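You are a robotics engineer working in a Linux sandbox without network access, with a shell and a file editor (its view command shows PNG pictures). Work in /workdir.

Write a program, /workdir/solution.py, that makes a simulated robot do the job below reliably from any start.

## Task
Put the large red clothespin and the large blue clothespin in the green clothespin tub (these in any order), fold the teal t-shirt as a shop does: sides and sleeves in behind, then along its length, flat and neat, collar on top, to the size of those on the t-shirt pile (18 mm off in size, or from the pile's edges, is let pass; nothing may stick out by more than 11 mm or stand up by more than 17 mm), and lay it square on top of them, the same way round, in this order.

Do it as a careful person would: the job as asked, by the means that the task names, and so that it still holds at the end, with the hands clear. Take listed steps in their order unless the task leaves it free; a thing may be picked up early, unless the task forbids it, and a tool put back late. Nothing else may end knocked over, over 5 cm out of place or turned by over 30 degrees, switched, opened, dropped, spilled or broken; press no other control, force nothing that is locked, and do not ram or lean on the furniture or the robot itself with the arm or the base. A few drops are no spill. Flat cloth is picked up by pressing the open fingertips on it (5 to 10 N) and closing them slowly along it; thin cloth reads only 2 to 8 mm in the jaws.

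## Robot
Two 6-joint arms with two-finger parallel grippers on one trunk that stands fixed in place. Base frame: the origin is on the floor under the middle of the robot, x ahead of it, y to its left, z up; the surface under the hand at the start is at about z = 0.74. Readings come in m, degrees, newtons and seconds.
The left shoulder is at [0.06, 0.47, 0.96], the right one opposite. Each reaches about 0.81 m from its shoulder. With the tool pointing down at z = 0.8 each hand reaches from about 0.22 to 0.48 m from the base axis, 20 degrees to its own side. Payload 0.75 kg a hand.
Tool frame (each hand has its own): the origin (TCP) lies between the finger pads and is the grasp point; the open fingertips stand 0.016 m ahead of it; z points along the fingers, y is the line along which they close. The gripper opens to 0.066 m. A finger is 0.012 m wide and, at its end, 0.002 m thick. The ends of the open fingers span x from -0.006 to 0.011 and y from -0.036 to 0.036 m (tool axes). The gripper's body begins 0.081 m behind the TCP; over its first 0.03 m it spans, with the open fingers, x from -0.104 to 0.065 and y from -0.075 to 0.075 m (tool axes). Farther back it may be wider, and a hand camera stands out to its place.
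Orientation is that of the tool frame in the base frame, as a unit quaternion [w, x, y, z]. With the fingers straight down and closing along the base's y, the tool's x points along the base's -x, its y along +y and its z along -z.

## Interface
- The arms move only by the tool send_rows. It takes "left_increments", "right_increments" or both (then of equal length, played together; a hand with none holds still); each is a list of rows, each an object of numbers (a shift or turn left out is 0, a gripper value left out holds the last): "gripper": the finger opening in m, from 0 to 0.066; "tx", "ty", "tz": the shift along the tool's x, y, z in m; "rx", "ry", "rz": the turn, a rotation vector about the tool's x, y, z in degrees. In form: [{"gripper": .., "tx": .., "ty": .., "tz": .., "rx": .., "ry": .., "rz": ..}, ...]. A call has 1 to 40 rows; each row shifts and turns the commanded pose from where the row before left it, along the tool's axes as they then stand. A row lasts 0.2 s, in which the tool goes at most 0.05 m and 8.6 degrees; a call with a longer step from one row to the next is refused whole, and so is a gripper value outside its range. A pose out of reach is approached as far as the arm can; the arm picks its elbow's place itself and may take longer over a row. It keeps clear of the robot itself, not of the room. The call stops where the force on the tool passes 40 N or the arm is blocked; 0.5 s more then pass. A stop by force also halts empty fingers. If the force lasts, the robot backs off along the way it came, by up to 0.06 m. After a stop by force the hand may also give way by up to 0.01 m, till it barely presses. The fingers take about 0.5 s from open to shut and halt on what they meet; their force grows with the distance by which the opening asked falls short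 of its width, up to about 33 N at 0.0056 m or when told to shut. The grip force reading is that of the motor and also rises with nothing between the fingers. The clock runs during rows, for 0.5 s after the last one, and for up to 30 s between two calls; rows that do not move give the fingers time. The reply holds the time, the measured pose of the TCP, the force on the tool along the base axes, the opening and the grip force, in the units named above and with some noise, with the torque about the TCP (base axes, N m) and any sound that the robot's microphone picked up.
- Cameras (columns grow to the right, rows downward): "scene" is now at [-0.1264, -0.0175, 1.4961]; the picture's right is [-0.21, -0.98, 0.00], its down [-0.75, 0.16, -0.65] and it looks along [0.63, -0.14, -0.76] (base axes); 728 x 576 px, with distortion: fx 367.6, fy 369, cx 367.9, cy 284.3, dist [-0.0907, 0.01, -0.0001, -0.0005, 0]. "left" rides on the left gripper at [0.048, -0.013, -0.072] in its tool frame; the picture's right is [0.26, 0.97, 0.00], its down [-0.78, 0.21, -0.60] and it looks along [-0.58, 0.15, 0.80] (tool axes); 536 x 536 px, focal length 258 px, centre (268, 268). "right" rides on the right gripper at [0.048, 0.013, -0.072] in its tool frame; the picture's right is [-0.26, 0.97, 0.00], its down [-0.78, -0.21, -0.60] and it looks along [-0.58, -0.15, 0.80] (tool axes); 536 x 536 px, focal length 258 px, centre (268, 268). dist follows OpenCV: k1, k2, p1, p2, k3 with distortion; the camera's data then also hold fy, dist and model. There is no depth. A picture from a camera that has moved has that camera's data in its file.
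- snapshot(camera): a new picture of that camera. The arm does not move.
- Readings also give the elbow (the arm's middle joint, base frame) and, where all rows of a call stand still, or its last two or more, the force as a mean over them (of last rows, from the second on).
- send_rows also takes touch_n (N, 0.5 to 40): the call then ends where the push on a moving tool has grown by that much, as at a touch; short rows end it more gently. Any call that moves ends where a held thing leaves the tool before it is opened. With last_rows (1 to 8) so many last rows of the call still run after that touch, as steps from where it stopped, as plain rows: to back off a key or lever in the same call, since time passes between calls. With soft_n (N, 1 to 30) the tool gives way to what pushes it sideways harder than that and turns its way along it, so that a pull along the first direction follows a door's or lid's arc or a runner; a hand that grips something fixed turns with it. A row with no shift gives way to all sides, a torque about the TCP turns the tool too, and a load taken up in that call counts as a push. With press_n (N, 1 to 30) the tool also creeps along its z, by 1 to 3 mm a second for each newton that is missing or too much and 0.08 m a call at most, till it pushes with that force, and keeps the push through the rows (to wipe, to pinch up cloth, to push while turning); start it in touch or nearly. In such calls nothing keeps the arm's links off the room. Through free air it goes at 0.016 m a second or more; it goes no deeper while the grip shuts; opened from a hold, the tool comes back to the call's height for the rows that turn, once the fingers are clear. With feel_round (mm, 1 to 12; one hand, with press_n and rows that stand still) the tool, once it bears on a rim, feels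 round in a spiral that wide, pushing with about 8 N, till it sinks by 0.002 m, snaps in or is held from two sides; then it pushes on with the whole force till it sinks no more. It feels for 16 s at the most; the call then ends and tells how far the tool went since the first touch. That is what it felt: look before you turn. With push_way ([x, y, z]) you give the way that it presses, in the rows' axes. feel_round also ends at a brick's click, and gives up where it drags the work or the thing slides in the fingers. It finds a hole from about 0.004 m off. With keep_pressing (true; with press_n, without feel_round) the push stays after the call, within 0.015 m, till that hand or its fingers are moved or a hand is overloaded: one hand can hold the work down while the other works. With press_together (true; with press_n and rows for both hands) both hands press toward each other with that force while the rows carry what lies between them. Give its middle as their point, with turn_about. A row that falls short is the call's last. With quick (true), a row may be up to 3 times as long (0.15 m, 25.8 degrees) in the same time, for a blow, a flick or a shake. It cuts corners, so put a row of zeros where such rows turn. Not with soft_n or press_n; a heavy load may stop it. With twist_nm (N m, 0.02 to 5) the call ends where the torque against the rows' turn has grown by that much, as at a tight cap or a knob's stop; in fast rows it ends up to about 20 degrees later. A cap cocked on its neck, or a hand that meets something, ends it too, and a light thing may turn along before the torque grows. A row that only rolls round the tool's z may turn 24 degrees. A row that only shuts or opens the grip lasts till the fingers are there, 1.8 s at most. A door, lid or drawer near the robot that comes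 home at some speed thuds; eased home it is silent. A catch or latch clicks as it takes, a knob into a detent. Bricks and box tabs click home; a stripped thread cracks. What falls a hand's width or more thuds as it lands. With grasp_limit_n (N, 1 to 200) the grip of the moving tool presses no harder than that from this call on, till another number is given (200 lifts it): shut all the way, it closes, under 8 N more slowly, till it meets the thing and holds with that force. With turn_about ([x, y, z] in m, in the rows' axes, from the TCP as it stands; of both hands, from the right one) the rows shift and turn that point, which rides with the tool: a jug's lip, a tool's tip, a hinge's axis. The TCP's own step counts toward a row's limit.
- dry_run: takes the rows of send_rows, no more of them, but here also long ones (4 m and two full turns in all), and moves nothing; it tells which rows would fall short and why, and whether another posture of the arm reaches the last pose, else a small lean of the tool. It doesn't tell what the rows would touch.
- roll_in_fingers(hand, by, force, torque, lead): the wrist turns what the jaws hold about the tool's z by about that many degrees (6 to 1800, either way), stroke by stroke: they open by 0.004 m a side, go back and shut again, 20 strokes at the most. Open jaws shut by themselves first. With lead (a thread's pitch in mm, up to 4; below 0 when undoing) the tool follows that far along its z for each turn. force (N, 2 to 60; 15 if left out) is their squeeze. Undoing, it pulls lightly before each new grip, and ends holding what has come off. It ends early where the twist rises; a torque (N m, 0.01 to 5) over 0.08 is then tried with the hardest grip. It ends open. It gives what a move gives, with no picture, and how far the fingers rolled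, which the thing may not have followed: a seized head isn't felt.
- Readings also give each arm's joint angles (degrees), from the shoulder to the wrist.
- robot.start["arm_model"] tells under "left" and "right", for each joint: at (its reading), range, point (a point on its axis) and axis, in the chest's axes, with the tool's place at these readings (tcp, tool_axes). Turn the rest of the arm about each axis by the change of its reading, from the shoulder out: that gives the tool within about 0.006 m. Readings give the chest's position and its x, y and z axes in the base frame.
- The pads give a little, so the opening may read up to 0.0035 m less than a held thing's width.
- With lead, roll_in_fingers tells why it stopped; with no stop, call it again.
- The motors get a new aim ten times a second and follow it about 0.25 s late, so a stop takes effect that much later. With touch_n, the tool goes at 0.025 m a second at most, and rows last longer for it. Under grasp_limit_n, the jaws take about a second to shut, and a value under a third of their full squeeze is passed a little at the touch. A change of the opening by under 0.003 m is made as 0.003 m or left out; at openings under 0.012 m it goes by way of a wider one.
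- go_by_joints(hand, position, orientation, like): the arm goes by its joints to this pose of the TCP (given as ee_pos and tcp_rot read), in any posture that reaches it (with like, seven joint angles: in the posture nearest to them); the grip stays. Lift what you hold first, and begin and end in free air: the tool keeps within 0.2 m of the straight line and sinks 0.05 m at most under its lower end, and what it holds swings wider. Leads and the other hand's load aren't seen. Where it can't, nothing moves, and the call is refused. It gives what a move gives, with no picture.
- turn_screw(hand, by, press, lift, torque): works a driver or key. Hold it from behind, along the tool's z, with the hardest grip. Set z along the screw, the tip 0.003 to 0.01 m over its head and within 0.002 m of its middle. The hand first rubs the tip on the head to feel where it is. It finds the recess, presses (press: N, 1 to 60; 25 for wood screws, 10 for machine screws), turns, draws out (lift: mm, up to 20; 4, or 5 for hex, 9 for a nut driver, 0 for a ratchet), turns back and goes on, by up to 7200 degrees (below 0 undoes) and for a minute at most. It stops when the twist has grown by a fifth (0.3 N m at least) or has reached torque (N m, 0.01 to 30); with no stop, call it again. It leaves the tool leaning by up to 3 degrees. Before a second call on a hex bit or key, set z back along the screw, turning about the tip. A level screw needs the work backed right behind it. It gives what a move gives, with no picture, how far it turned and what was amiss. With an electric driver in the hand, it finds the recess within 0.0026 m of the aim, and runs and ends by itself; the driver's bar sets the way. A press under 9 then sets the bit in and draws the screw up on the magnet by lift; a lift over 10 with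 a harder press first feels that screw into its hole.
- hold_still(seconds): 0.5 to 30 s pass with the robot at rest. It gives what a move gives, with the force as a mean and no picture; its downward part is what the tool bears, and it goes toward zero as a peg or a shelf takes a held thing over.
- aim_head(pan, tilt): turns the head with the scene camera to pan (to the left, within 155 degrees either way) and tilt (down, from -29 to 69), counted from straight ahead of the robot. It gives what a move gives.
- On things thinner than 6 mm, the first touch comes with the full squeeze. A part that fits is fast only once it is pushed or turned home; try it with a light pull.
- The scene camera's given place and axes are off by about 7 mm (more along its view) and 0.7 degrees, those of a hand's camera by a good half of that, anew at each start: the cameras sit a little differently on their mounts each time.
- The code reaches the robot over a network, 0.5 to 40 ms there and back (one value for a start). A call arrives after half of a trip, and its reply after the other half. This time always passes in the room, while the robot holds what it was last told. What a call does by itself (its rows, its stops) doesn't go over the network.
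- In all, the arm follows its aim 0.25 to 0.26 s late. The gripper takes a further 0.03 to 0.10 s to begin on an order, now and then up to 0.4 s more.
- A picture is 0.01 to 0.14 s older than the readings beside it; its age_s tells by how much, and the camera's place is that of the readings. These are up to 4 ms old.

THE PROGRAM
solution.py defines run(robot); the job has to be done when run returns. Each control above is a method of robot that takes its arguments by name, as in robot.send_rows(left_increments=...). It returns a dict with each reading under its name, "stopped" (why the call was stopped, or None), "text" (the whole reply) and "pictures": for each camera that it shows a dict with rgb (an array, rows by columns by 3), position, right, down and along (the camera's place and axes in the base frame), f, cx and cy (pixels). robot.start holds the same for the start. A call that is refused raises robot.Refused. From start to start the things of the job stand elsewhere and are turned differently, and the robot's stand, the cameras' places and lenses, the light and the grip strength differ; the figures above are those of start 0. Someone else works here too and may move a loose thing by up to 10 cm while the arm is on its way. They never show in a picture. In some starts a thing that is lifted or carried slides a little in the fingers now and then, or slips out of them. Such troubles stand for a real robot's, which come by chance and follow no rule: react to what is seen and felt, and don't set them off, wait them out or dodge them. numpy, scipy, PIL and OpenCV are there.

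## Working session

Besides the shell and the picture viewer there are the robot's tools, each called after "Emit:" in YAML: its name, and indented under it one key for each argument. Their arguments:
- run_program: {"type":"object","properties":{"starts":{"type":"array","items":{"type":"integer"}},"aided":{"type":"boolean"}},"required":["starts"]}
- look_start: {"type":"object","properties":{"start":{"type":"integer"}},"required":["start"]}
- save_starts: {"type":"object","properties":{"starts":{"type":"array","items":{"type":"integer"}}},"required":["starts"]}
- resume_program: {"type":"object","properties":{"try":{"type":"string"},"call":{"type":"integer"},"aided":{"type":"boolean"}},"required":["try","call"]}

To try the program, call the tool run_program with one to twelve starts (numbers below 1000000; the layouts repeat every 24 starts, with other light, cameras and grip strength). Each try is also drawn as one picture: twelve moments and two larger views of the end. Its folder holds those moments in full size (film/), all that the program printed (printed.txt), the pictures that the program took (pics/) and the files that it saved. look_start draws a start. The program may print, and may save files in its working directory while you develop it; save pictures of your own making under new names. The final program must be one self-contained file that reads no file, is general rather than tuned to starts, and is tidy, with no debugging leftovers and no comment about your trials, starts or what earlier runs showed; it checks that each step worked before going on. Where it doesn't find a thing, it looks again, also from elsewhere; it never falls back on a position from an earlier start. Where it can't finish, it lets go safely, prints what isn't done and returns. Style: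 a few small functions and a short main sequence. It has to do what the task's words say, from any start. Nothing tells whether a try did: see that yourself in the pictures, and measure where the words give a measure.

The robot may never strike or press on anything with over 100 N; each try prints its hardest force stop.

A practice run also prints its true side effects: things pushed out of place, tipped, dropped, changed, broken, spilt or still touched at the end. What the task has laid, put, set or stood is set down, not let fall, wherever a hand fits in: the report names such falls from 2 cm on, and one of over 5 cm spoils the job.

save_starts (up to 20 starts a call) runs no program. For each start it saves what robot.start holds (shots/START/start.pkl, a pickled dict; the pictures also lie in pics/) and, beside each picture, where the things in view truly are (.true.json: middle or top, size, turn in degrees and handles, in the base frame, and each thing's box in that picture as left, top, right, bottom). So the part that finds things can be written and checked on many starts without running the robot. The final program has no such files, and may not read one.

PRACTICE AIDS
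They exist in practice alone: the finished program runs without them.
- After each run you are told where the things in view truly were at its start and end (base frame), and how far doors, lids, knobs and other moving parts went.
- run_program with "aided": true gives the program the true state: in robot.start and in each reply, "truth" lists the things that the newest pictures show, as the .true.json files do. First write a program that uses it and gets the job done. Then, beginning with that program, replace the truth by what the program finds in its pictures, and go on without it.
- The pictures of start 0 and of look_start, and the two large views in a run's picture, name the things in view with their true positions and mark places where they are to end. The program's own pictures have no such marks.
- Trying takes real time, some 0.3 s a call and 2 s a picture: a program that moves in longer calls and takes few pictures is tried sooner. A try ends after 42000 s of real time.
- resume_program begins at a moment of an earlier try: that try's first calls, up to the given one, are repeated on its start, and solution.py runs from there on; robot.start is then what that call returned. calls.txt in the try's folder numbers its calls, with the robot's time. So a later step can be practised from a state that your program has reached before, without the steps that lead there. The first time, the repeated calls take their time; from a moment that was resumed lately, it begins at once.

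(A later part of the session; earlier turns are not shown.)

Emit:
run_program:
  starts: [0,1,4,5,10,12,13,14,15,16,17,23]
  aided: true

```text
start 0: the program ran to its end; ended at 158 s after 86 calls; force stops 0; side effects: tee pile was pushed out of place; picture: runs/013_start0/film.png
truly, at the start (base frame, m): large red clothespin middle [0.292, 0.067, 0.748], turned 167.0 degrees; peg tub top [0.553, 0.215, 0.744], turned -64.0 degrees; large blue clothespin middle [0.448, 0.064, 0.748], turned -96.0 degrees; teal t-shirt middle [0.483, -0.173, 0.768], its own corners (two of the hem, then the upper outer ends) [[0.485, -0.216, 0.743], [0.425, -0.2, 0.741], [0.506, -0.033, 0.741], [0.524, -0.251, 0.745]], the middle of its top edge [0.539, -0.223, 0.742], 22% lying open
truly, at the end (base frame, m): large red clothespin middle [0.502, 0.422, 0.752], turned 113.0 degrees; peg tub top [0.515, 0.427, 0.744], turned -67.0 degrees; large blue clothespin middle [0.531, 0.435, 0.752], turned -69.0 degrees; teal t-shirt middle [0.455, -0.003, 0.758], its own corners (two of the hem, then the upper outer ends) [[0.443, 0.115, 0.742], [0.485, -0.113, 0.742], [0.481, -0.09, 0.76], [0.469, 0.129, 0.745]], the middle of its top edge [0.572, -0.027, 0.742], 38% lying open; green clothespin tub middle [0.515, 0.427, 0.76], turned -67.0 degrees; red shop towel middle [0.623, 0.676, 0.758], its own corners [[0.579, 0.685, 0.741], [0.543, 0.618, 0.755], [0.661, 0.527, 0.742], [0.641, 0.803, 0.741]], 33% lying open

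start 1: the program ran to its end; ended at 158 s after 86 calls; force stops 2, the hardest at 41 N; side effects: tee pile was pushed out of place; large blue clothespin was let fall 3 cm into its place; picture: runs/013_start1/film.png
truly, at the start (base frame, m): large red clothespin middle [0.439, 0.055, 0.748], turned -58.0 degrees; peg tub top [0.531, 0.215, 0.744], turned -55.0 degrees; large blue clothespin middle [0.288, 0.086, 0.748], turned -112.0 degrees; teal t-shirt middle [0.479, -0.22, 0.768], its own corners (two of the hem, then the upper outer ends) [[0.495, -0.26, 0.743], [0.433, -0.265, 0.741], [0.455, -0.08, 0.741], [0.543, -0.28, 0.745]], the middle of its top edge [0.549, -0.249, 0.742], 22% lying open; green clothespin tub middle [0.531, 0.215, 0.76], turned -55.0 degrees
truly, at the end (base frame, m): large red clothespin middle [0.501, 0.419, 0.752], turned -63.0 degrees; peg tub top [0.516, 0.427, 0.744], turned -59.0 degrees; large blue clothespin middle [0.531, 0.434, 0.752], turned -60.0 degrees; teal t-shirt middle [0.35, -0.177, 0.748], its own corners (two of the hem, then the upper outer ends) [[0.475, -0.336, 0.742], [0.387, -0.02, 0.742], [0.255, 0.072, 0.741], [0.397, -0.405, 0.741]], the middle of its top edge [0.219, -0.208, 0.742], 50% lying open; green clothespin tub middle [0.516, 0.427, 0.76], turned -59.0 degrees; red shop towel middle [0.623, 0.677, 0.758], its own corners [[0.579, 0.685, 0.741], [0.543, 0.618, 0.755], [0.661, 0.528, 0.742], [0.64, 0.804, 0.741]], 33% lying open

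start 4: the program ran to its end; ended at 160 s after 86 calls; force stops 0; side effects: tee pile was pushed out of place; picture: runs/013_start4/film.png
truly, at the start (base frame, m): large red clothespin middle [0.302, 0.197, 0.748], turned -70.0 degrees; peg tub top [0.554, 0.218, 0.744], turned -124.0 degrees; large blue clothespin middle [0.381, 0.116, 0.748], turned -107.0 degrees; teal t-shirt middle [0.47, -0.106, 0.768], its own corners (two of the hem, then the upper outer ends) [[0.484, -0.146, 0.743], [0.422, -0.149, 0.741], [0.45, 0.035, 0.741], [0.532, -0.168, 0.745]], the middle of its top edge [0.538, -0.137, 0.742], 22% lying open; green clothespin tub middle [0.554, 0.218, 0.76], turned -124.0 degrees
truly, at the end (base frame, m): large red clothespin middle [0.531, 0.407, 0.752], turned 61.0 degrees; peg tub top [0.527, 0.425, 0.744], turned -126.0 degrees; large blue clothespin middle [0.51, 0.426, 0.752], turned 54.0 degrees; teal t-shirt middle [0.359, 0.026, 0.749], its own corners (two of the hem, then the upper outer ends) [[0.44, -0.145, 0.742], [0.452, 0.187, 0.746], [0.337, 0.199, 0.741], [0.331, -0.154, 0.741]], the middle of its top edge [0.215, 0.035, 0.742], 48% lying open; green clothespin tub middle [0.527, 0.425, 0.76], turned -126.0 degrees; red shop towel middle [0.623, 0.726, 0.758], its own corners [[0.579, 0.735, 0.741], [0.543, 0.668, 0.755], [0.661, 0.577, 0.742], [0.641, 0.853, 0.741]], 33% lying open

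start 5: the program ran to its end; ended at 162 s after 86 calls; force stops 1, the hardest at 40 N; side effects: tee pile was pushed out of place; picture: runs/013_start5/film.png
truly, at the start (base frame, m): large red clothespin middle [0.282, 0.29, 0.748], turned 41.0 degrees; peg tub top [0.544, 0.256, 0.744], turned -117.0 degrees; large blue clothespin middle [0.383, 0.234, 0.748], turned 91.0 degrees; teal t-shirt middle [0.474, -0.177, 0.768], its own corners (two of the hem, then the upper outer ends) [[0.494, -0.216, 0.743], [0.433, -0.227, 0.741], [0.435, -0.04, 0.741], [0.544, -0.231, 0.745]], the middle of its top edge [0.546, -0.199, 0.742], 22% lying open; green clothespin tub middle [0.544, 0.256, 0.76], turned -117.0 degrees
truly, at the end (base frame, m): large red clothespin middle [0.535, 0.412, 0.752], turned 70.0 degrees; peg tub top [0.525, 0.431, 0.744], turned -111.0 degrees; large blue clothespin middle [0.513, 0.439, 0.752], turned -106.0 degrees; teal t-shirt middle [0.468, 0.044, 0.755], its own corners (two of the hem, then the upper outer ends) [[0.629, 0.053, 0.742], [0.504, 0.065, 0.742], [0.55, -0.003, 0.742], [0.609, 0.0, 0.741]], the middle of its top edge [0.352, -0.103, 0.746], 34% lying open; green clothespin tub middle [0.525, 0.431, 0.76], turned -111.0 degrees; red shop towel middle [0.623, 0.726, 0.758], its own corners [[0.579, 0.735, 0.741], [0.543, 0.668, 0.755], [0.661, 0.577, 0.742], [0.641, 0.853, 0.741]], 33% lying open

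start 10: the program ran to its end; ended at 161 s after 86 calls; force stops 0; side effects: none; picture: runs/013_start10/film.png
truly, at the start (base frame, m): large red clothespin middle [0.302, 0.21, 0.748], turned 15.0 degrees; peg tub top [0.465, 0.265, 0.744], turned -108.0 degrees; large blue clothespin middle [0.263, 0.338, 0.748], turned -114.0 degrees; teal t-shirt middle [0.438, 0.036, 0.768], its own corners (two of the hem, then the upper outer ends) [[0.453, -0.004, 0.743], [0.392, -0.008, 0.741], [0.415, 0.177, 0.741], [0.502, -0.025, 0.745]], the middle of its top edge [0.507, 0.007, 0.742], 22% lying open; green clothespin tub middle [0.465, 0.265, 0.76], turned -108.0 degrees
truly, at the end (base frame, m): large red clothespin middle [0.506, 0.44, 0.752], turned -114.0 degrees; peg tub top [0.516, 0.431, 0.744], turned -110.0 degrees; large blue clothespin middle [0.531, 0.423, 0.752], turned -112.0 degrees; teal t-shirt middle [0.466, -0.19, 0.756], its own corners (two of the hem, then the upper outer ends) [[0.534, -0.271, 0.744], [0.537, 0.021, 0.742], [0.446, -0.196, 0.741], [0.469, -0.268, 0.758]], the middle of its top edge [0.408, -0.307, 0.742], 34% lying open; green clothespin tub middle [0.516, 0.431, 0.76], turned -110.0 degrees

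start 12: the program ran to its end; ended at 168 s after 95 calls; force stops 1, the hardest at 40 N; side effects: none; picture: runs/013_start12/film.png
truly, at the start (base frame, m): large red clothespin middle [0.276, 0.227, 0.748], turned -65.0 degrees; peg tub top [0.604, 0.17, 0.744], turned -71.0 degrees; large blue clothespin middle [0.475, 0.315, 0.748], turned -68.0 degrees; teal t-shirt middle [0.474, -0.005, 0.768], its own corners (two of the hem, then the upper outer ends) [[0.487, -0.046, 0.743], [0.425, -0.047, 0.741], [0.457, 0.137, 0.741], [0.534, -0.069, 0.745]], the middle of its top edge [0.541, -0.037, 0.742], 22% lying open; green clothespin tub middle [0.604, 0.17, 0.76], turned -71.0 degrees
truly, at the end (base frame, m): large red clothespin middle [0.516, 0.419, 0.752], turned -68.0 degrees; peg tub top [0.528, 0.422, 0.744], turned -68.0 degrees; large blue clothespin middle [0.546, 0.432, 0.752], turned -69.0 degrees; teal t-shirt middle [0.507, 0.248, 0.758], its own corners (two of the hem, then the upper outer ends) [[0.621, 0.226, 0.741], [0.581, 0.231, 0.793], [0.293, 0.283, 0.75], [0.541, 0.242, 0.741]], the middle of its top edge [0.524, 0.165, 0.761], 29% lying open; green clothespin tub middle [0.528, 0.422, 0.76], turned -68.0 degrees

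start 13: the program ran to its end; ended at 154 s after 86 calls; force stops 0; side effects: none; picture: runs/013_start13/film.png
truly, at the start (base frame, m): large red clothespin middle [0.28, 0.212, 0.748], turned 21.0 degrees; peg tub top [0.545, 0.276, 0.744], turned -82.0 degrees; large blue clothespin middle [0.433, 0.366, 0.748], turned -117.0 degrees; teal t-shirt middle [0.456, -0.052, 0.768], its own corners (two of the hem, then the upper outer ends) [[0.463, -0.095, 0.743], [0.402, -0.086, 0.741], [0.463, 0.09, 0.741], [0.506, -0.125, 0.745]], the middle of its top edge [0.518, -0.095, 0.742], 22% lying open; green clothespin tub middle [0.545, 0.276, 0.76], turned -82.0 degrees; folded orange t-shirt middle [0.413, -0.352, 0.771], turned -119.0 degrees; folded yellow t-shirt middle [0.423, -0.349, 0.75], turned -122.0 degrees
truly, at the end (base frame, m): large red clothespin middle [0.506, 0.418, 0.752], turned -81.0 degrees; peg tub top [0.52, 0.428, 0.744], turned -80.0 degrees; large blue clothespin middle [0.539, 0.429, 0.752], turned 108.0 degrees; teal t-shirt middle [0.505, 0.22, 0.756], its own corners (two of the hem, then the upper outer ends) [[0.493, 0.32, 0.75], [0.294, 0.304, 0.75], [0.542, 0.297, 0.741], [0.612, 0.119, 0.741]], the middle of its top edge [0.421, 0.139, 0.742], 35% lying open; green clothespin tub middle [0.52, 0.428, 0.76], turned -80.0 degrees

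start 14: the program ran to its end; ended at 159 s after 86 calls; force stops 0; side effects: none; picture: runs/013_start14/film.png
truly, at the start (base frame, m): large red clothespin middle [0.257, 0.2, 0.748], turned -89.0 degrees; peg tub top [0.592, 0.271, 0.744], turned -51.0 degrees; large blue clothespin middle [0.337, 0.189, 0.748], turned -130.0 degrees; teal t-shirt middle [0.475, -0.059, 0.768], its own corners (two of the hem, then the upper outer ends) [[0.478, -0.102, 0.743], [0.418, -0.089, 0.741], [0.491, 0.082, 0.741], [0.519, -0.136, 0.745]], the middle of its top edge [0.533, -0.107, 0.742], 22% lying open; green clothespin tub middle [0.592, 0.271, 0.76], turned -51.0 degrees; folded orange t-shirt middle [0.453, -0.384, 0.771], turned -64.0 degrees; folded yellow t-shirt middle [0.46, -0.376, 0.75], turned -66.0 degrees
truly, at the end (base frame, m): large red clothespin middle [0.512, 0.407, 0.752], turned -43.0 degrees; peg tub top [0.526, 0.419, 0.744], turned -46.0 degrees; large blue clothespin middle [0.539, 0.427, 0.752], turned -46.0 degrees; teal t-shirt middle [0.433, 0.031, 0.758], its own corners (two of the hem, then the upper outer ends) [[0.513, 0.097, 0.742], [0.479, 0.087, 0.749], [0.463, 0.016, 0.752], [0.611, -0.003, 0.742]], the middle of its top edge [0.353, -0.106, 0.746], 28% lying open; green clothespin tub middle [0.526, 0.419, 0.76], turned -46.0 degrees

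start 15: the program ran to its end; ended at 165 s after 86 calls; force stops 0; side effects: none; picture: runs/013_start15/film.png
truly, at the start (base frame, m): large red clothespin middle [0.319, 0.225, 0.748], turned 55.0 degrees; peg tub top [0.564, 0.336, 0.744], turned -108.0 degrees; large blue clothespin middle [0.446, 0.231, 0.748], turned -133.0 degrees; teal t-shirt middle [0.472, 0.031, 0.768], its own corners (two of the hem, then the upper outer ends) [[0.46, -0.011, 0.743], [0.408, 0.024, 0.741], [0.54, 0.156, 0.741], [0.485, -0.057, 0.745]], the middle of its top edge [0.509, -0.035, 0.742], 22% lying open; green clothespin tub middle [0.564, 0.336, 0.76], turned -108.0 degrees
truly, at the end (base frame, m): large red clothespin middle [0.535, 0.414, 0.752], turned -116.0 degrees; peg tub top [0.525, 0.429, 0.744], turned -111.0 degrees; large blue clothespin middle [0.509, 0.432, 0.752], turned -123.0 degrees; teal t-shirt middle [0.371, -0.208, 0.75], its own corners (two of the hem, then the upper outer ends) [[0.439, -0.365, 0.752], [0.428, -0.069, 0.742], [0.337, -0.029, 0.741], [0.357, -0.371, 0.741]], the middle of its top edge [0.233, -0.215, 0.742], 43% lying open; green clothespin tub middle [0.525, 0.429, 0.76], turned -111.0 degrees

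start 16: the program ran to its end; ended at 160 s after 86 calls; force stops 0; side effects: large blue clothespin was let fall 2 cm into its place; picture: runs/013_start16/film.png
truly, at the start (base frame, m): large red clothespin middle [0.306, 0.103, 0.748], turned -55.0 degrees; peg tub top [0.532, 0.129, 0.744], turned -114.0 degrees; large blue clothespin middle [0.276, 0.222, 0.748], turned -95.0 degrees; teal t-shirt middle [0.512, -0.122, 0.768], its own corners (two of the hem, then the upper outer ends) [[0.531, -0.161, 0.743], [0.47, -0.171, 0.741], [0.474, 0.015, 0.741], [0.582, -0.176, 0.745]], the middle of its top edge [0.584, -0.144, 0.742], 22% lying open; green clothespin tub middle [0.532, 0.129, 0.76], turned -114.0 degrees
truly, at the end (base frame, m): large red clothespin middle [0.503, 0.425, 0.752], turned -109.0 degrees; peg tub top [0.519, 0.419, 0.744], turned -110.0 degrees; large blue clothespin middle [0.528, 0.409, 0.752], turned -112.0 degrees; teal t-shirt middle [0.354, -0.26, 0.749], its own corners (two of the hem, then the upper outer ends) [[0.421, -0.417, 0.751], [0.407, -0.084, 0.742], [0.329, -0.011, 0.747], [0.331, -0.443, 0.741]], the middle of its top edge [0.223, -0.263, 0.742], 46% lying open; green clothespin tub middle [0.519, 0.419, 0.76], turned -110.0 degrees; red shop towel middle [0.623, 0.726, 0.758], its own corners [[0.579, 0.735, 0.741], [0.543, 0.668, 0.755], [0.661, 0.577, 0.742], [0.641, 0.853, 0.741]], 33% lying open

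start 17: the program ran to its end; ended at 164 s after 86 calls; force stops 0; side effects: tee pile was pushed out of place; large blue clothespin was let fall 3 cm into its place; picture: runs/013_start17/film.png
truly, at the start (base frame, m): large red clothespin middle [0.462, 0.135, 0.748], turned -122.0 degrees; peg tub top [0.576, 0.312, 0.744], turned -96.0 degrees; large blue clothespin middle [0.405, 0.284, 0.748], turned -122.0 degrees; teal t-shirt middle [0.501, -0.026, 0.768], its own corners (two of the hem, then the upper outer ends) [[0.498, -0.07, 0.743], [0.44, -0.048, 0.741], [0.538, 0.111, 0.741], [0.533, -0.109, 0.745]], the middle of its top edge [0.551, -0.082, 0.742], 22% lying open; green clothespin tub middle [0.576, 0.312, 0.76], turned -96.0 degrees
truly, at the end (base frame, m): large red clothespin middle [0.508, 0.425, 0.752], turned -100.0 degrees; peg tub top [0.524, 0.428, 0.744], turned -99.0 degrees; large blue clothespin middle [0.538, 0.426, 0.752], turned 80.0 degrees; teal t-shirt middle [0.458, 0.0, 0.755], its own corners (two of the hem, then the upper outer ends) [[0.502, 0.17, 0.746], [0.487, -0.114, 0.742], [0.502, -0.087, 0.75], [0.507, 0.113, 0.742]], the middle of its top edge [0.603, -0.026, 0.744], 43% lying open; green clothespin tub middle [0.524, 0.428, 0.76], turned -99.0 degrees

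start 23: the program ran to its end; ended at 154 s after 86 calls; force stops 3, the hardest at 48 N; side effects: tee pile was pushed out of place; picture: runs/013_start23/film.png
truly, at the start (base frame, m): large red clothespin middle [0.294, 0.342, 0.748], turned 132.0 degrees; peg tub top [0.463, 0.253, 0.744], turned -93.0 degrees; large blue clothespin middle [0.272, 0.241, 0.748], turned -86.0 degrees; teal t-shirt middle [0.488, -0.028, 0.768], its own corners (two of the hem, then the upper outer ends) [[0.483, -0.071, 0.743], [0.426, -0.045, 0.741], [0.535, 0.107, 0.741], [0.515, -0.112, 0.745]], the middle of its top edge [0.535, -0.087, 0.742], 22% lying open; green clothespin tub middle [0.463, 0.253, 0.76], turned -93.0 degrees
truly, at the end (base frame, m): large red clothespin middle [0.507, 0.434, 0.752], turned 85.0 degrees; peg tub top [0.519, 0.43, 0.744], turned -94.0 degrees; large blue clothespin middle [0.538, 0.425, 0.752], turned -95.0 degrees; teal t-shirt middle [0.343, 0.02, 0.749], its own corners (two of the hem, then the upper outer ends) [[0.395, -0.154, 0.744], [0.398, 0.172, 0.741], [0.343, 0.202, 0.745], [0.324, -0.166, 0.741]], the middle of its top edge [0.205, 0.033, 0.738], 48% lying open; green clothespin tub middle [0.519, 0.43, 0.76], turned -94.0 degrees
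```

```bash
cd /workdir && python3 dev/view.py 013 0,1,4,5,10,12 lay1,flat,s1,s2,pack 0.15 0.8 -0.35 0.35 0.002 && cp /tmp/m.png /tmp/m1.png && python3 dev/view.py 013 13,14,15,16,17,23 lay1,flat,s1,s2,pack 0.15 0.8 -0.35 0.35 0.002 && cp /tmp/m.png /tmp/m2.png
```

```text
(no output)
```

View /tmp/m1.png

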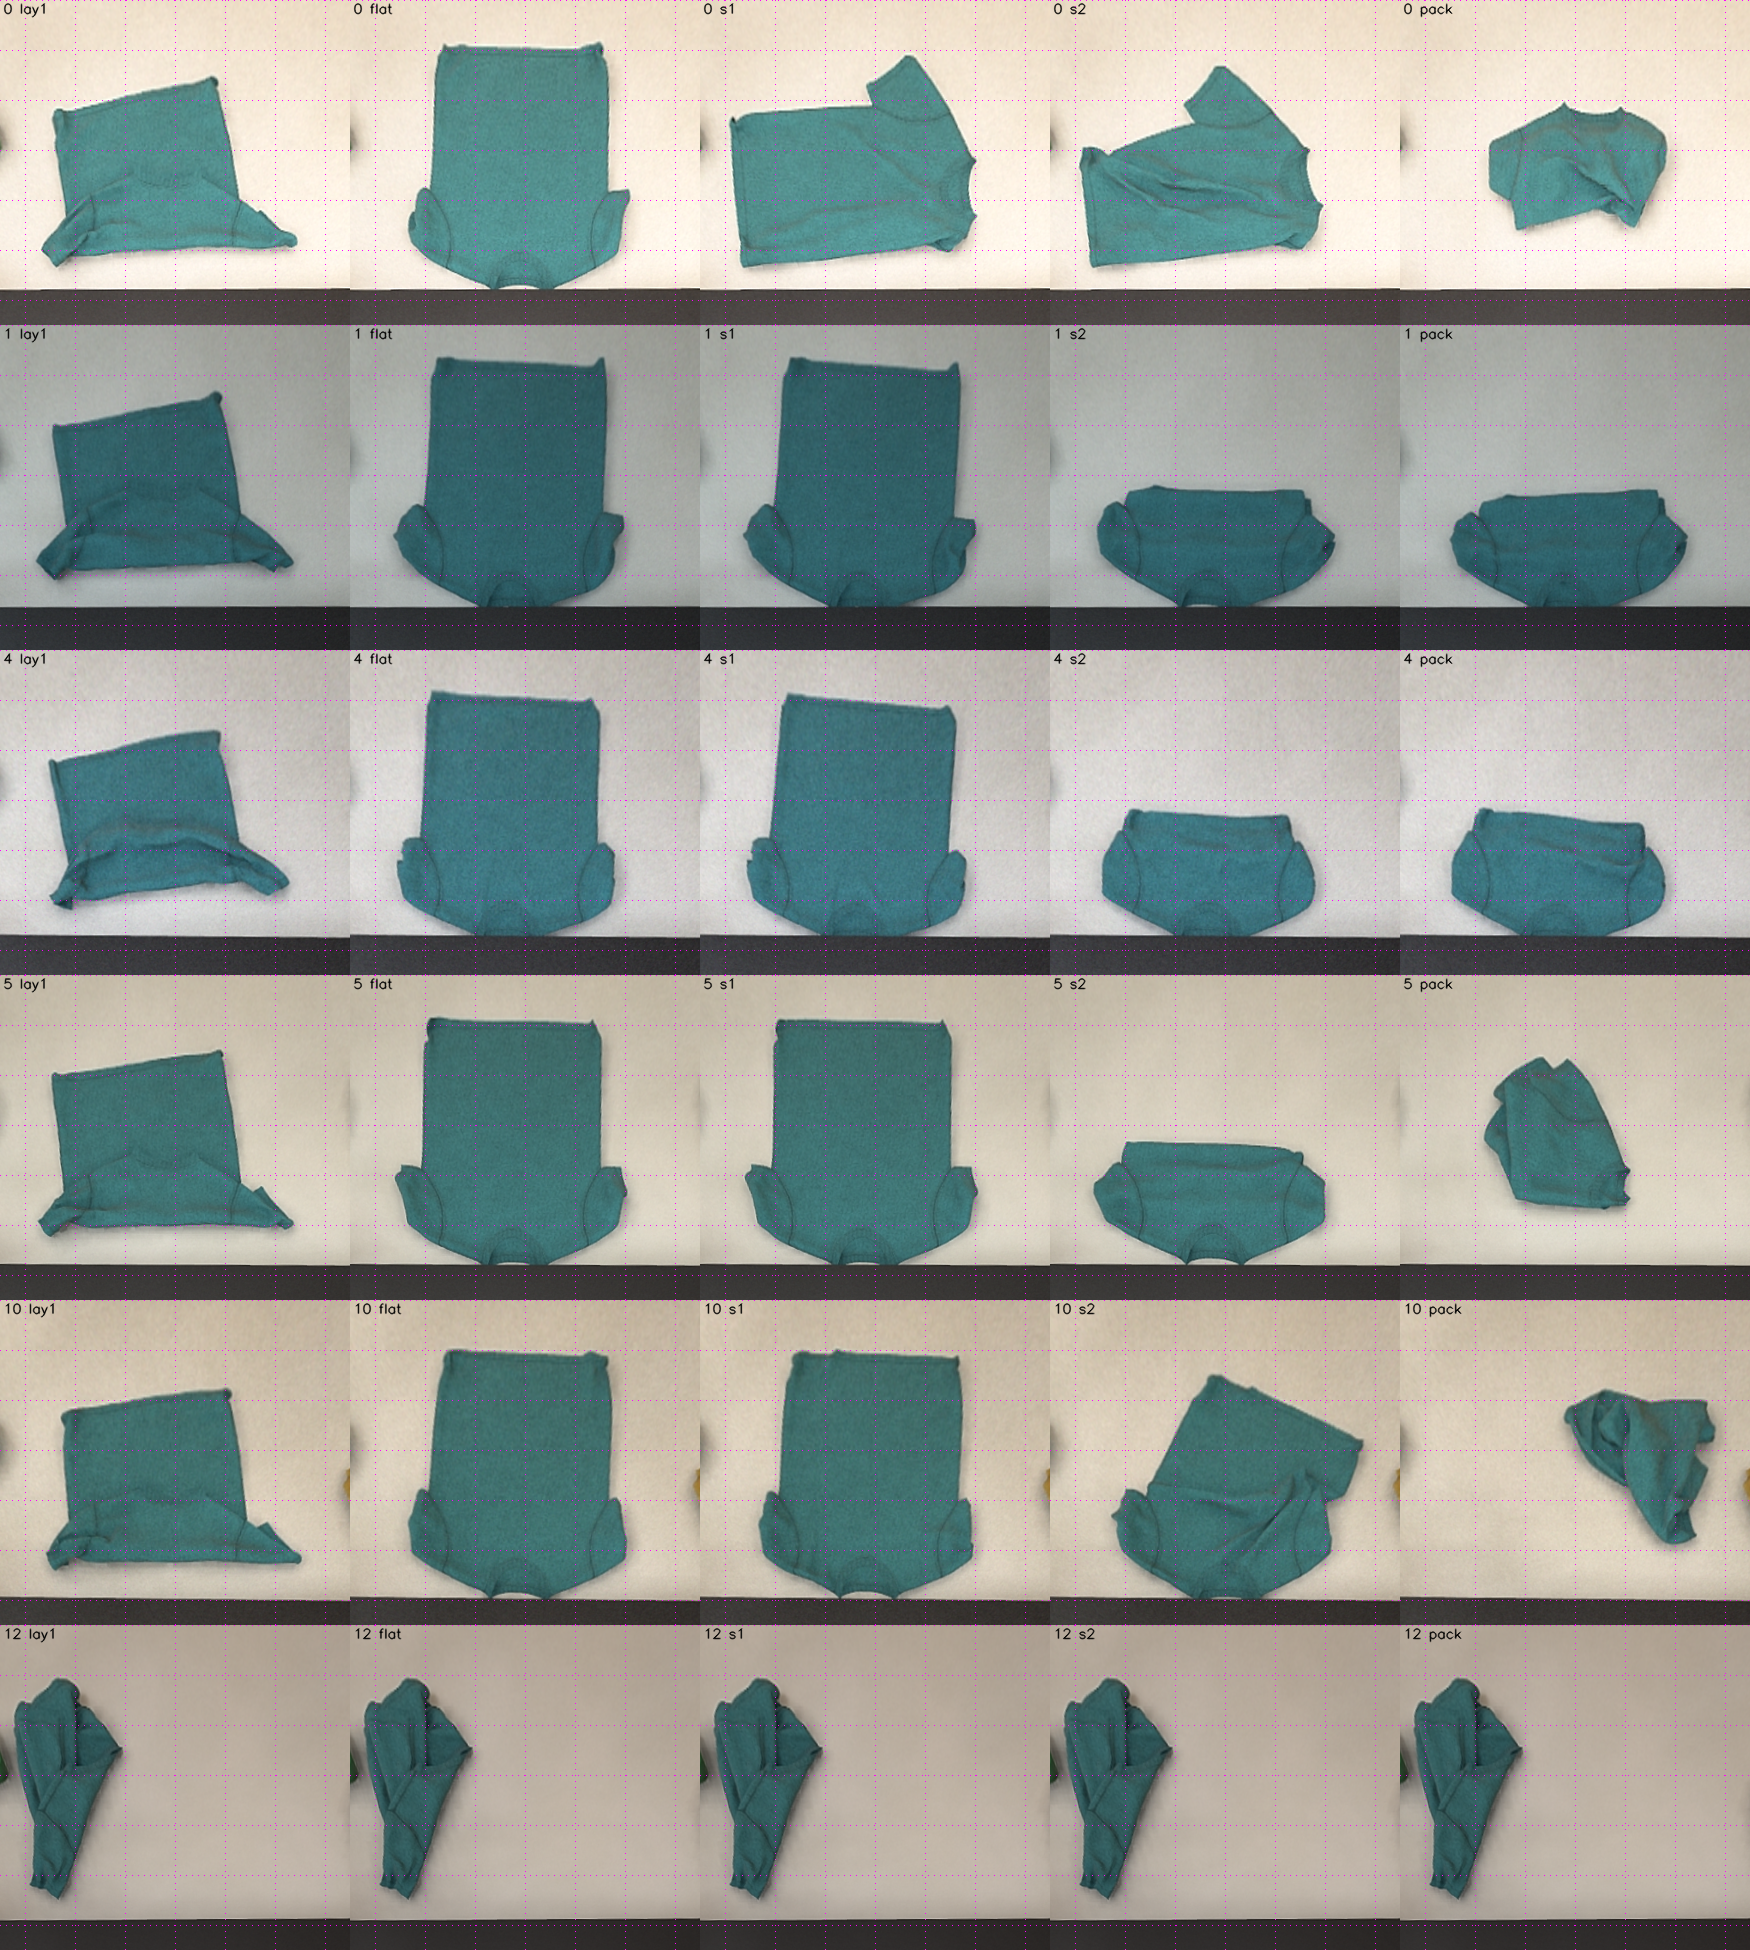

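View /tmp/m2.png

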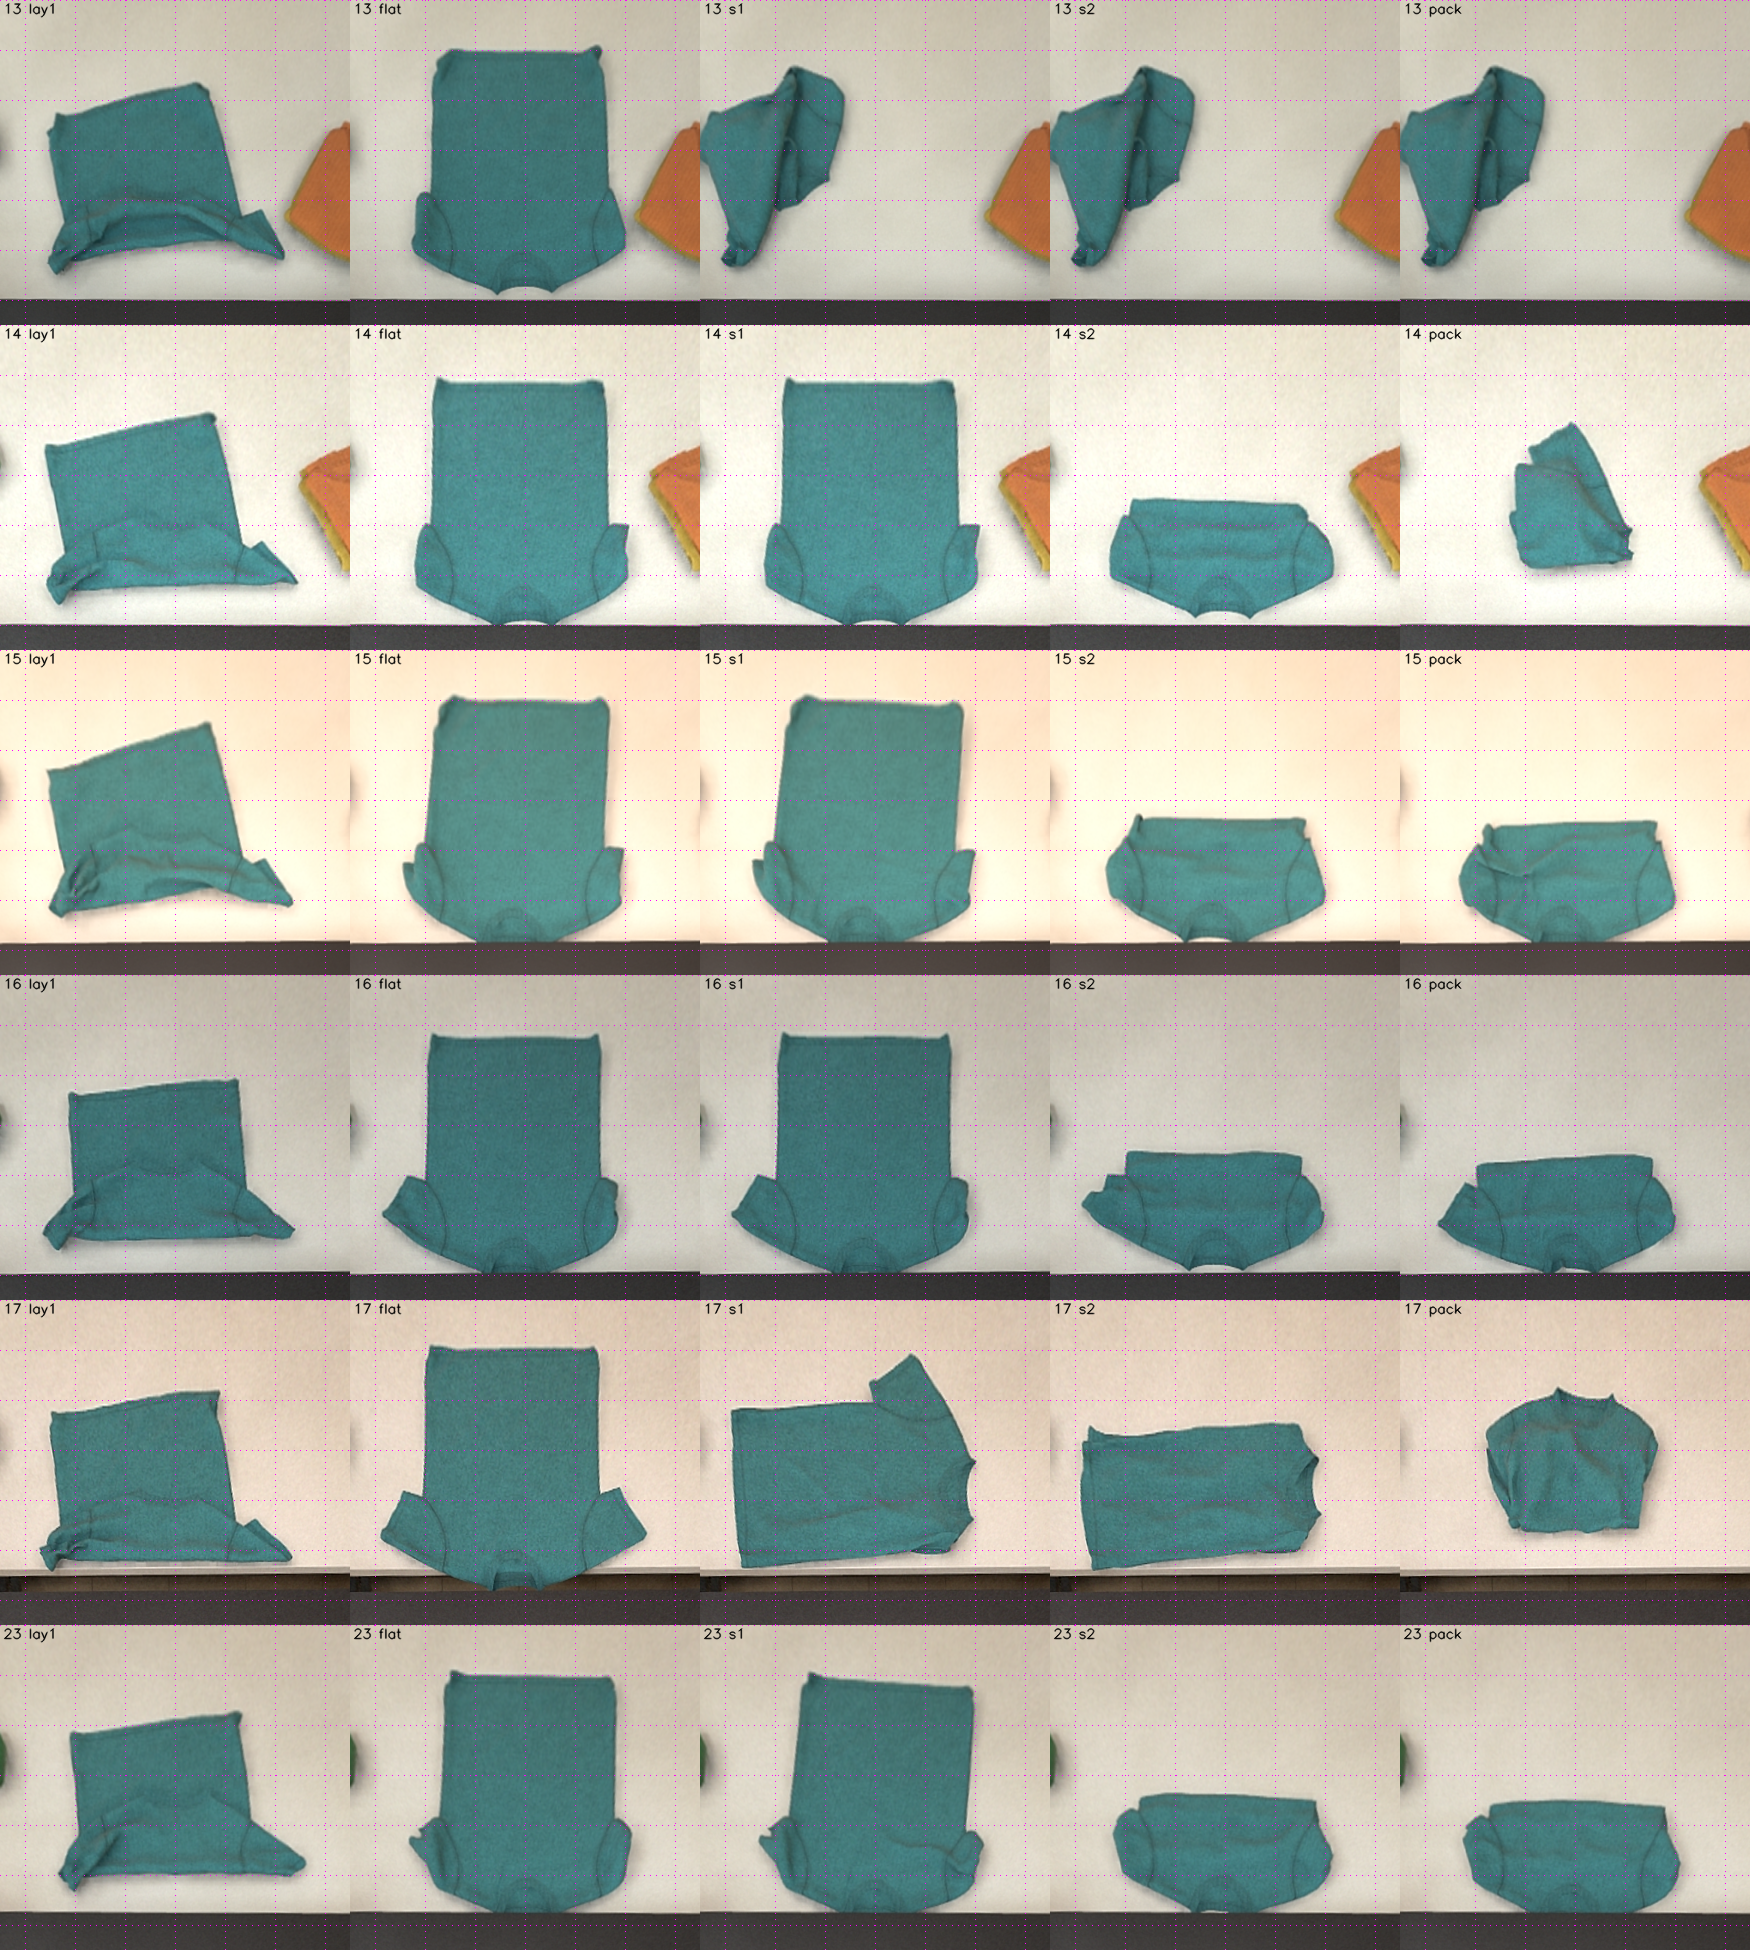

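```bash
cd /workdir && for s in 1 4 5 14; do echo "== $s"; awk '/snap right neck/{f=1} f{print} /snap scene s1 /{exit}' runs/013_start$s/log.txt | cut -c1-260; done
```

```text
== 1
#37 snap right neck
#38 t=75.7 r=955 r [ 0.327 -0.499  0.997] [0 0 1] err=[-3  1 -3] F=[-6.4, 2.3, -2.4] w=0.03
frame [ 0.707  0.01  -0.   ] 178.784 0.174 0.492
ends -0.001 0.475
#39 t=79.7 r=958 l [0.694 0.117 0.774] [-29  47 -27] err=[-2 -1 -4] F=[-13.3, 7.3, 4.1] w=0.0302
#39 t=79.7 r=958 r [0.248 0.123 0.777] [72  4 10] err=[ 0 -4 -1] F=[-5.5, -17.2, 1.9] w=0.03
#40 snap left s1prel
#41 snap right s1prer
#42 t=80.7 r=973 l [0.699 0.113 0.762] [-29  48 -27] err=[ 1 -6 13] F=[-13.5, 5.0, 9.0] w=0.0302
#42 t=80.7 r=973 r [0.25  0.128 0.761] [72  4 11] err=[ 2 -4 13] F=[-5.6, -17.1, 5.1] w=0.03
   !! right hand out of reach, approached as far as the arm can: row 2 (row 2: the arm would meet the robot's body; short by 0.008 m and 0.0 degrees)
#43 snap left s1l
#44 snap right s1r
pinch ok True
#45 t=85.7 r=1000 l [0.66  0.271 1.133] [ 16  42 -14] err=[  0  -3 -17] F=[-10.7, 3.4, -7.1] w=0.0302
#45 t=85.7 r=1000 r [ 0.658 -0.172  1.137] [118  49  25] err=[ -2   2 -13] F=[-14.9, -6.9, -6.8] w=0.03
#46 snap scene s1hang own=[[0.687, -0.159, 0.754], [0.688, 0.164, 0.751], [0.348, 0.229, 0.741], [0.358, -0.165, 0.741]] neck=[0.22, 0.023, 0.742] open=0.94 top=0.772 {}
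#47 t=89.9 r=1017 l [0.308 0.275 0.765] [17  0  0] err=[3 1 0] F=[1.4, -0.7, 2.1] w=0.0302
#47 t=89.9 r=1017 r [ 0.309 -0.168  0.764] [118   0   1] err=[ 4  6 -1] F=[1.8, 0.9, 3.3] w=0.03
#48 t=90.8 r=1040 l [0.306 0.277 0.764] [16  0  1] err=[ 1  3 -4] F=[1.9, -0.4, -0.6] w=0.03
#48 t=90.8 r=1040 r [ 0.308 -0.169  0.763] [118   0   1] err=[ 3  5 -5] F=[1.8, 1.4, 0.4] w=0.0295
#49 t=94.7 r=1063 l [0.326 0.497 0.992] [ 0 -1  0] err=[-4 -3 -8] F=[-1.0, -1.9, -3.9] w=0.03
#49 t=94.7 r=1063 r [ 0.328 -0.496  0.984] [ 1 -1  2] err=[ -2   4 -16] F=[-1.8, 0.6, -4.6] w=0.0298
#50 snap scene s1 own=[[0.678, -0.167, 0.753], [0.688, 0.158, 0.751], [0.348, 0.229, 0.741], [0.351, -0.172, 0.741]] neck=[0.219, 0.024, 0.742] open=0.94 top=0.765 {}
== 4
#37 snap right neck
#38 t=83.4 r=1009 r [ 0.327 -0.497  0.997] [0 0 1] err=[-3  3 -3] F=[-5.7, 1.5, -3.4] w=0.0296
frame [ 0.695  0.017 -0.   ] 177.602 0.172 0.48
ends -0.001 0.46
#39 t=87.3 r=1011 l [0.686 0.127 0.777] [-28  38 -21] err=[ 0  2 -2] F=[-14.0, 7.5, 4.7] w=0.0298
#39 t=87.3 r=1011 r [0.257 0.142 0.778] [72  6 15] err=[ 3 -1 -1] F=[-6.5, -18.6, 1.5] w=0.0296
#40 snap left s1prel
#41 snap right s1prer
#42 t=88.3 r=1027 l [0.69  0.124 0.759] [-29  38 -21] err=[ 3  1 10] F=[-13.5, 7.0, 7.8] w=0.0298
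#42 t=88.3 r=1027 r [0.259 0.147 0.773] [72  6 17] err=[ 8  3 25] F=[-4.8, -19.0, 11.8] w=0.0296
   !! right hand out of reach, approached as far as the arm can: row 2 (row 2: the arm would meet the robot's body; short by 0.008 m and 0.0 degrees)
#43 snap left s1l
#44 snap right s1r
pinch ok True
#45 t=93.4 r=1059 l [0.659 0.259 1.133] [ 17  43 -15] err=[ -1  -8 -17] F=[10.6, -4.1, 2.8] w=0.0298
#45 t=93.4 r=1059 r [ 0.66  -0.165  1.13 ] [118  49  25] err=[  0   1 -20] F=[-15.2, -7.0, -6.7] w=0.0296
#46 snap scene s1hang own=[[0.678, -0.145, 0.742], [0.686, 0.178, 0.744], [0.343, 0.216, 0.741], [0.343, -0.153, 0.741]] neck=[0.217, 0.028, 0.742] open=0.94 top=0.769 {}
#47 t=97.6 r=1083 l [0.308 0.264 0.764] [17  1  0] err=[ 4 -3 -1] F=[1.4, -0.3, 2.1] w=0.0298
#47 t=97.6 r=1083 r [ 0.31  -0.165  0.761] [119   0   0] err=[ 5  1 -4] F=[3.4, 0.6, 8.3] w=0.0296
#48 t=98.5 r=1117 l [0.305 0.265 0.763] [17  0  0] err=[ 0 -1 -5] F=[1.9, -1.7, -0.9] w=0.0301
#48 t=98.5 r=1117 r [ 0.309 -0.164  0.761] [119   0   0] err=[ 4  2 -7] F=[5.0, 3.3, 5.0] w=0.0299
#49 t=102.4 r=1149 l [0.326 0.496 0.99 ] [0 0 0] err=[ -4  -4 -10] F=[-1.3, -1.6, -4.1] w=0.0301
#49 t=102.4 r=1149 r [ 0.328 -0.499  0.983] [ 1 -2  1] err=[ -2   1 -17] F=[-0.2, -0.2, -5.2] w=0.0304
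#50 snap scene s1 own=[[0.666, -0.161, 0.743], [0.685, 0.167, 0.744], [0.343, 0.216, 0.741], [0.332, -0.155, 0.741]] neck=[0.214, 0.033, 0.742] open=0.93 top=0.769 {}
== 5
#37 snap right neck
#38 t=81.4 r=947 r [ 0.326 -0.498  0.995] [0 0 1] err=[-4  2 -5] F=[-6.4, 1.6, -2.8] w=0.0299
frame [ 0.703  0.014 -0.   ] 179.35 0.176 0.487
ends -0.002 0.466
#39 t=85.3 r=952 l [0.691 0.127 0.775] [-29  41 -22] err=[-1  5 -4] F=[-15.1, 8.6, 4.4] w=0.0299
#39 t=85.3 r=952 r [0.254 0.125 0.781] [72  4 11] err=[ 2 -2  3] F=[-3.1, -13.5, 2.6] w=0.0299
#40 snap left s1prel
#41 snap right s1prer
#42 t=86.4 r=977 l [0.697 0.122 0.761] [-29  42 -23] err=[ 4  5 12] F=[-14.1, 8.6, 8.6] w=0.0299
#42 t=86.4 r=977 r [0.254 0.128 0.761] [72  4 11] err=[ 4 -1 13] F=[-4.0, -16.7, 4.2] w=0.0299
   !! right hand out of reach, approached as far as the arm can: row 2 (row 2: the arm would meet the robot's body; short by 0.005 m and 0.0 degrees)
#43 snap left s1l
#44 snap right s1r
pinch ok True
#45 t=91.3 r=1009 l [0.658 0.264 1.128] [ 16  43 -15] err=[ -3  -6 -22] F=[-2.0, -0.1, -2.4] w=0.0299
#45 t=91.3 r=1009 r [ 0.657 -0.169  1.139] [117  50  26] err=[ -3   1 -11] F=[-15.1, -6.9, -5.9] w=0.0299
#46 snap scene s1hang own=[[0.688, -0.145, 0.748], [0.686, 0.185, 0.751], [0.341, 0.191, 0.741], [0.35, -0.17, 0.741]] neck=[0.223, 0.014, 0.742] open=0.94 top=0.769 {}
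#47 t=95.6 r=1026 l [0.308 0.267 0.761] [16  1  0] err=[ 3 -3 -4] F=[3.1, 0.6, 2.6] w=0.0299
#47 t=95.6 r=1026 r [ 0.307 -0.165  0.766] [118   0   1] err=[2 5 1] F=[2.4, 0.2, 3.3] w=0.0299
#48 t=97.0 r=1072 l [0.305 0.267 0.76 ] [16  0  0] err=[ 0 -3 -8] F=[4.0, -3.2, -0.7] w=0.0301
#48 t=97.0 r=1072 r [ 0.305 -0.166  0.765] [117   0   1] err=[ 0  4 -3] F=[0.4, 1.0, 1.2] w=0.0304
#49 t=100.9 r=1095 l [0.323 0.495 0.985] [ 0 -1 -1] err=[ -7  -5 -15] F=[0.0, -0.5, -4.9] w=0.0301
#49 t=100.9 r=1095 r [ 0.326 -0.496  0.985] [ 1 -1  1] err=[ -4   4 -15] F=[-1.6, 0.5, -4.1] w=0.0304
#50 snap scene s1 own=[[0.688, -0.145, 0.748], [0.686, 0.185, 0.751], [0.341, 0.191, 0.741], [0.35, -0.171, 0.741]] neck=[0.223, 0.014, 0.742] open=0.94 top=0.767 {}
== 14
#37 snap right neck
#38 t=78.7 r=1024 r [ 0.326 -0.498  0.995] [0 0 1] err=[-4  2 -5] F=[-6.0, 0.8, -2.6] w=0.0306
frame [ 0.699  0.011 -0.   ] 180.332 0.172 0.483
ends 0.0 0.458
#39 t=82.8 r=1027 l [0.683 0.119 0.776] [-30  38 -22] err=[-1  1 -4] F=[-13.6, 8.1, 4.5] w=0.0387
#39 t=82.8 r=1027 r [0.255 0.112 0.78 ] [71  3  8] err=[ 1 -3  2] F=[-5.4, -16.9, 2.3] w=0.0396
#40 snap left s1prel
#41 snap right s1prer
#42 t=83.8 r=1043 l [0.688 0.116 0.759] [-30  39 -22] err=[ 3 -1 10] F=[-14.2, 8.8, 9.0] w=0.0387
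#42 t=83.8 r=1043 r [0.257 0.118 0.763] [71  3  9] err=[ 5 -1 15] F=[-4.5, -16.3, 7.9] w=0.0396
   !! right hand out of reach, approached as far as the arm can: row 2 (row 2: the arm would meet the robot's body; short by 0.003 m and 0.0 degrees)
#43 snap left s1l
#44 snap right s1r
pinch ok True
#45 t=88.7 r=1083 l [0.66  0.264 1.134] [ 15  43 -15] err=[  0  -1 -16] F=[11.2, -4.1, 4.9] w=0.0387
#45 t=88.7 r=1083 r [ 0.66  -0.164  1.134] [116  49  26] err=[  0   1 -16] F=[-10.6, -5.3, -2.8] w=0.0396
#46 snap scene s1hang own=[[0.682, -0.154, 0.757], [0.694, 0.177, 0.752], [0.332, 0.184, 0.746], [0.348, -0.166, 0.741]] neck=[0.226, 0.002, 0.742] open=0.92 top=0.773 {}
#47 t=93.0 r=1104 l [0.31  0.263 0.764] [15  1 -1] err=[ 5 -2 -1] F=[0.7, 0.0, 2.7] w=0.0387
#47 t=93.0 r=1104 r [ 0.307 -0.161  0.763] [117   0   1] err=[ 2  4 -2] F=[0.8, 0.7, 3.7] w=0.0396
#48 t=94.4 r=1149 l [0.308 0.264 0.763] [16  1  0] err=[ 3 -1 -5] F=[3.0, -1.7, -1.1] w=0.0297
#48 t=94.4 r=1149 r [ 0.305 -0.163  0.762] [117   0   0] err=[ 0  2 -6] F=[1.3, -1.1, 0.9] w=0.0294
#49 t=98.3 r=1173 l [0.327 0.497 0.987] [ 0 -1 -1] err=[ -3  -3 -13] F=[0.6, -0.5, -4.2] w=0.0297
#49 t=98.3 r=1173 r [ 0.326 -0.498  0.982] [ 1 -1  1] err=[ -4   2 -18] F=[1.3, 0.1, -4.8] w=0.0294
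#50 snap scene s1 own=[[0.682, -0.154, 0.757], [0.694, 0.177, 0.752], [0.332, 0.184, 0.746], [0.347, -0.169, 0.741]] neck=[0.226, 0.002, 0.742] open=0.93 top=0.771 {}
```

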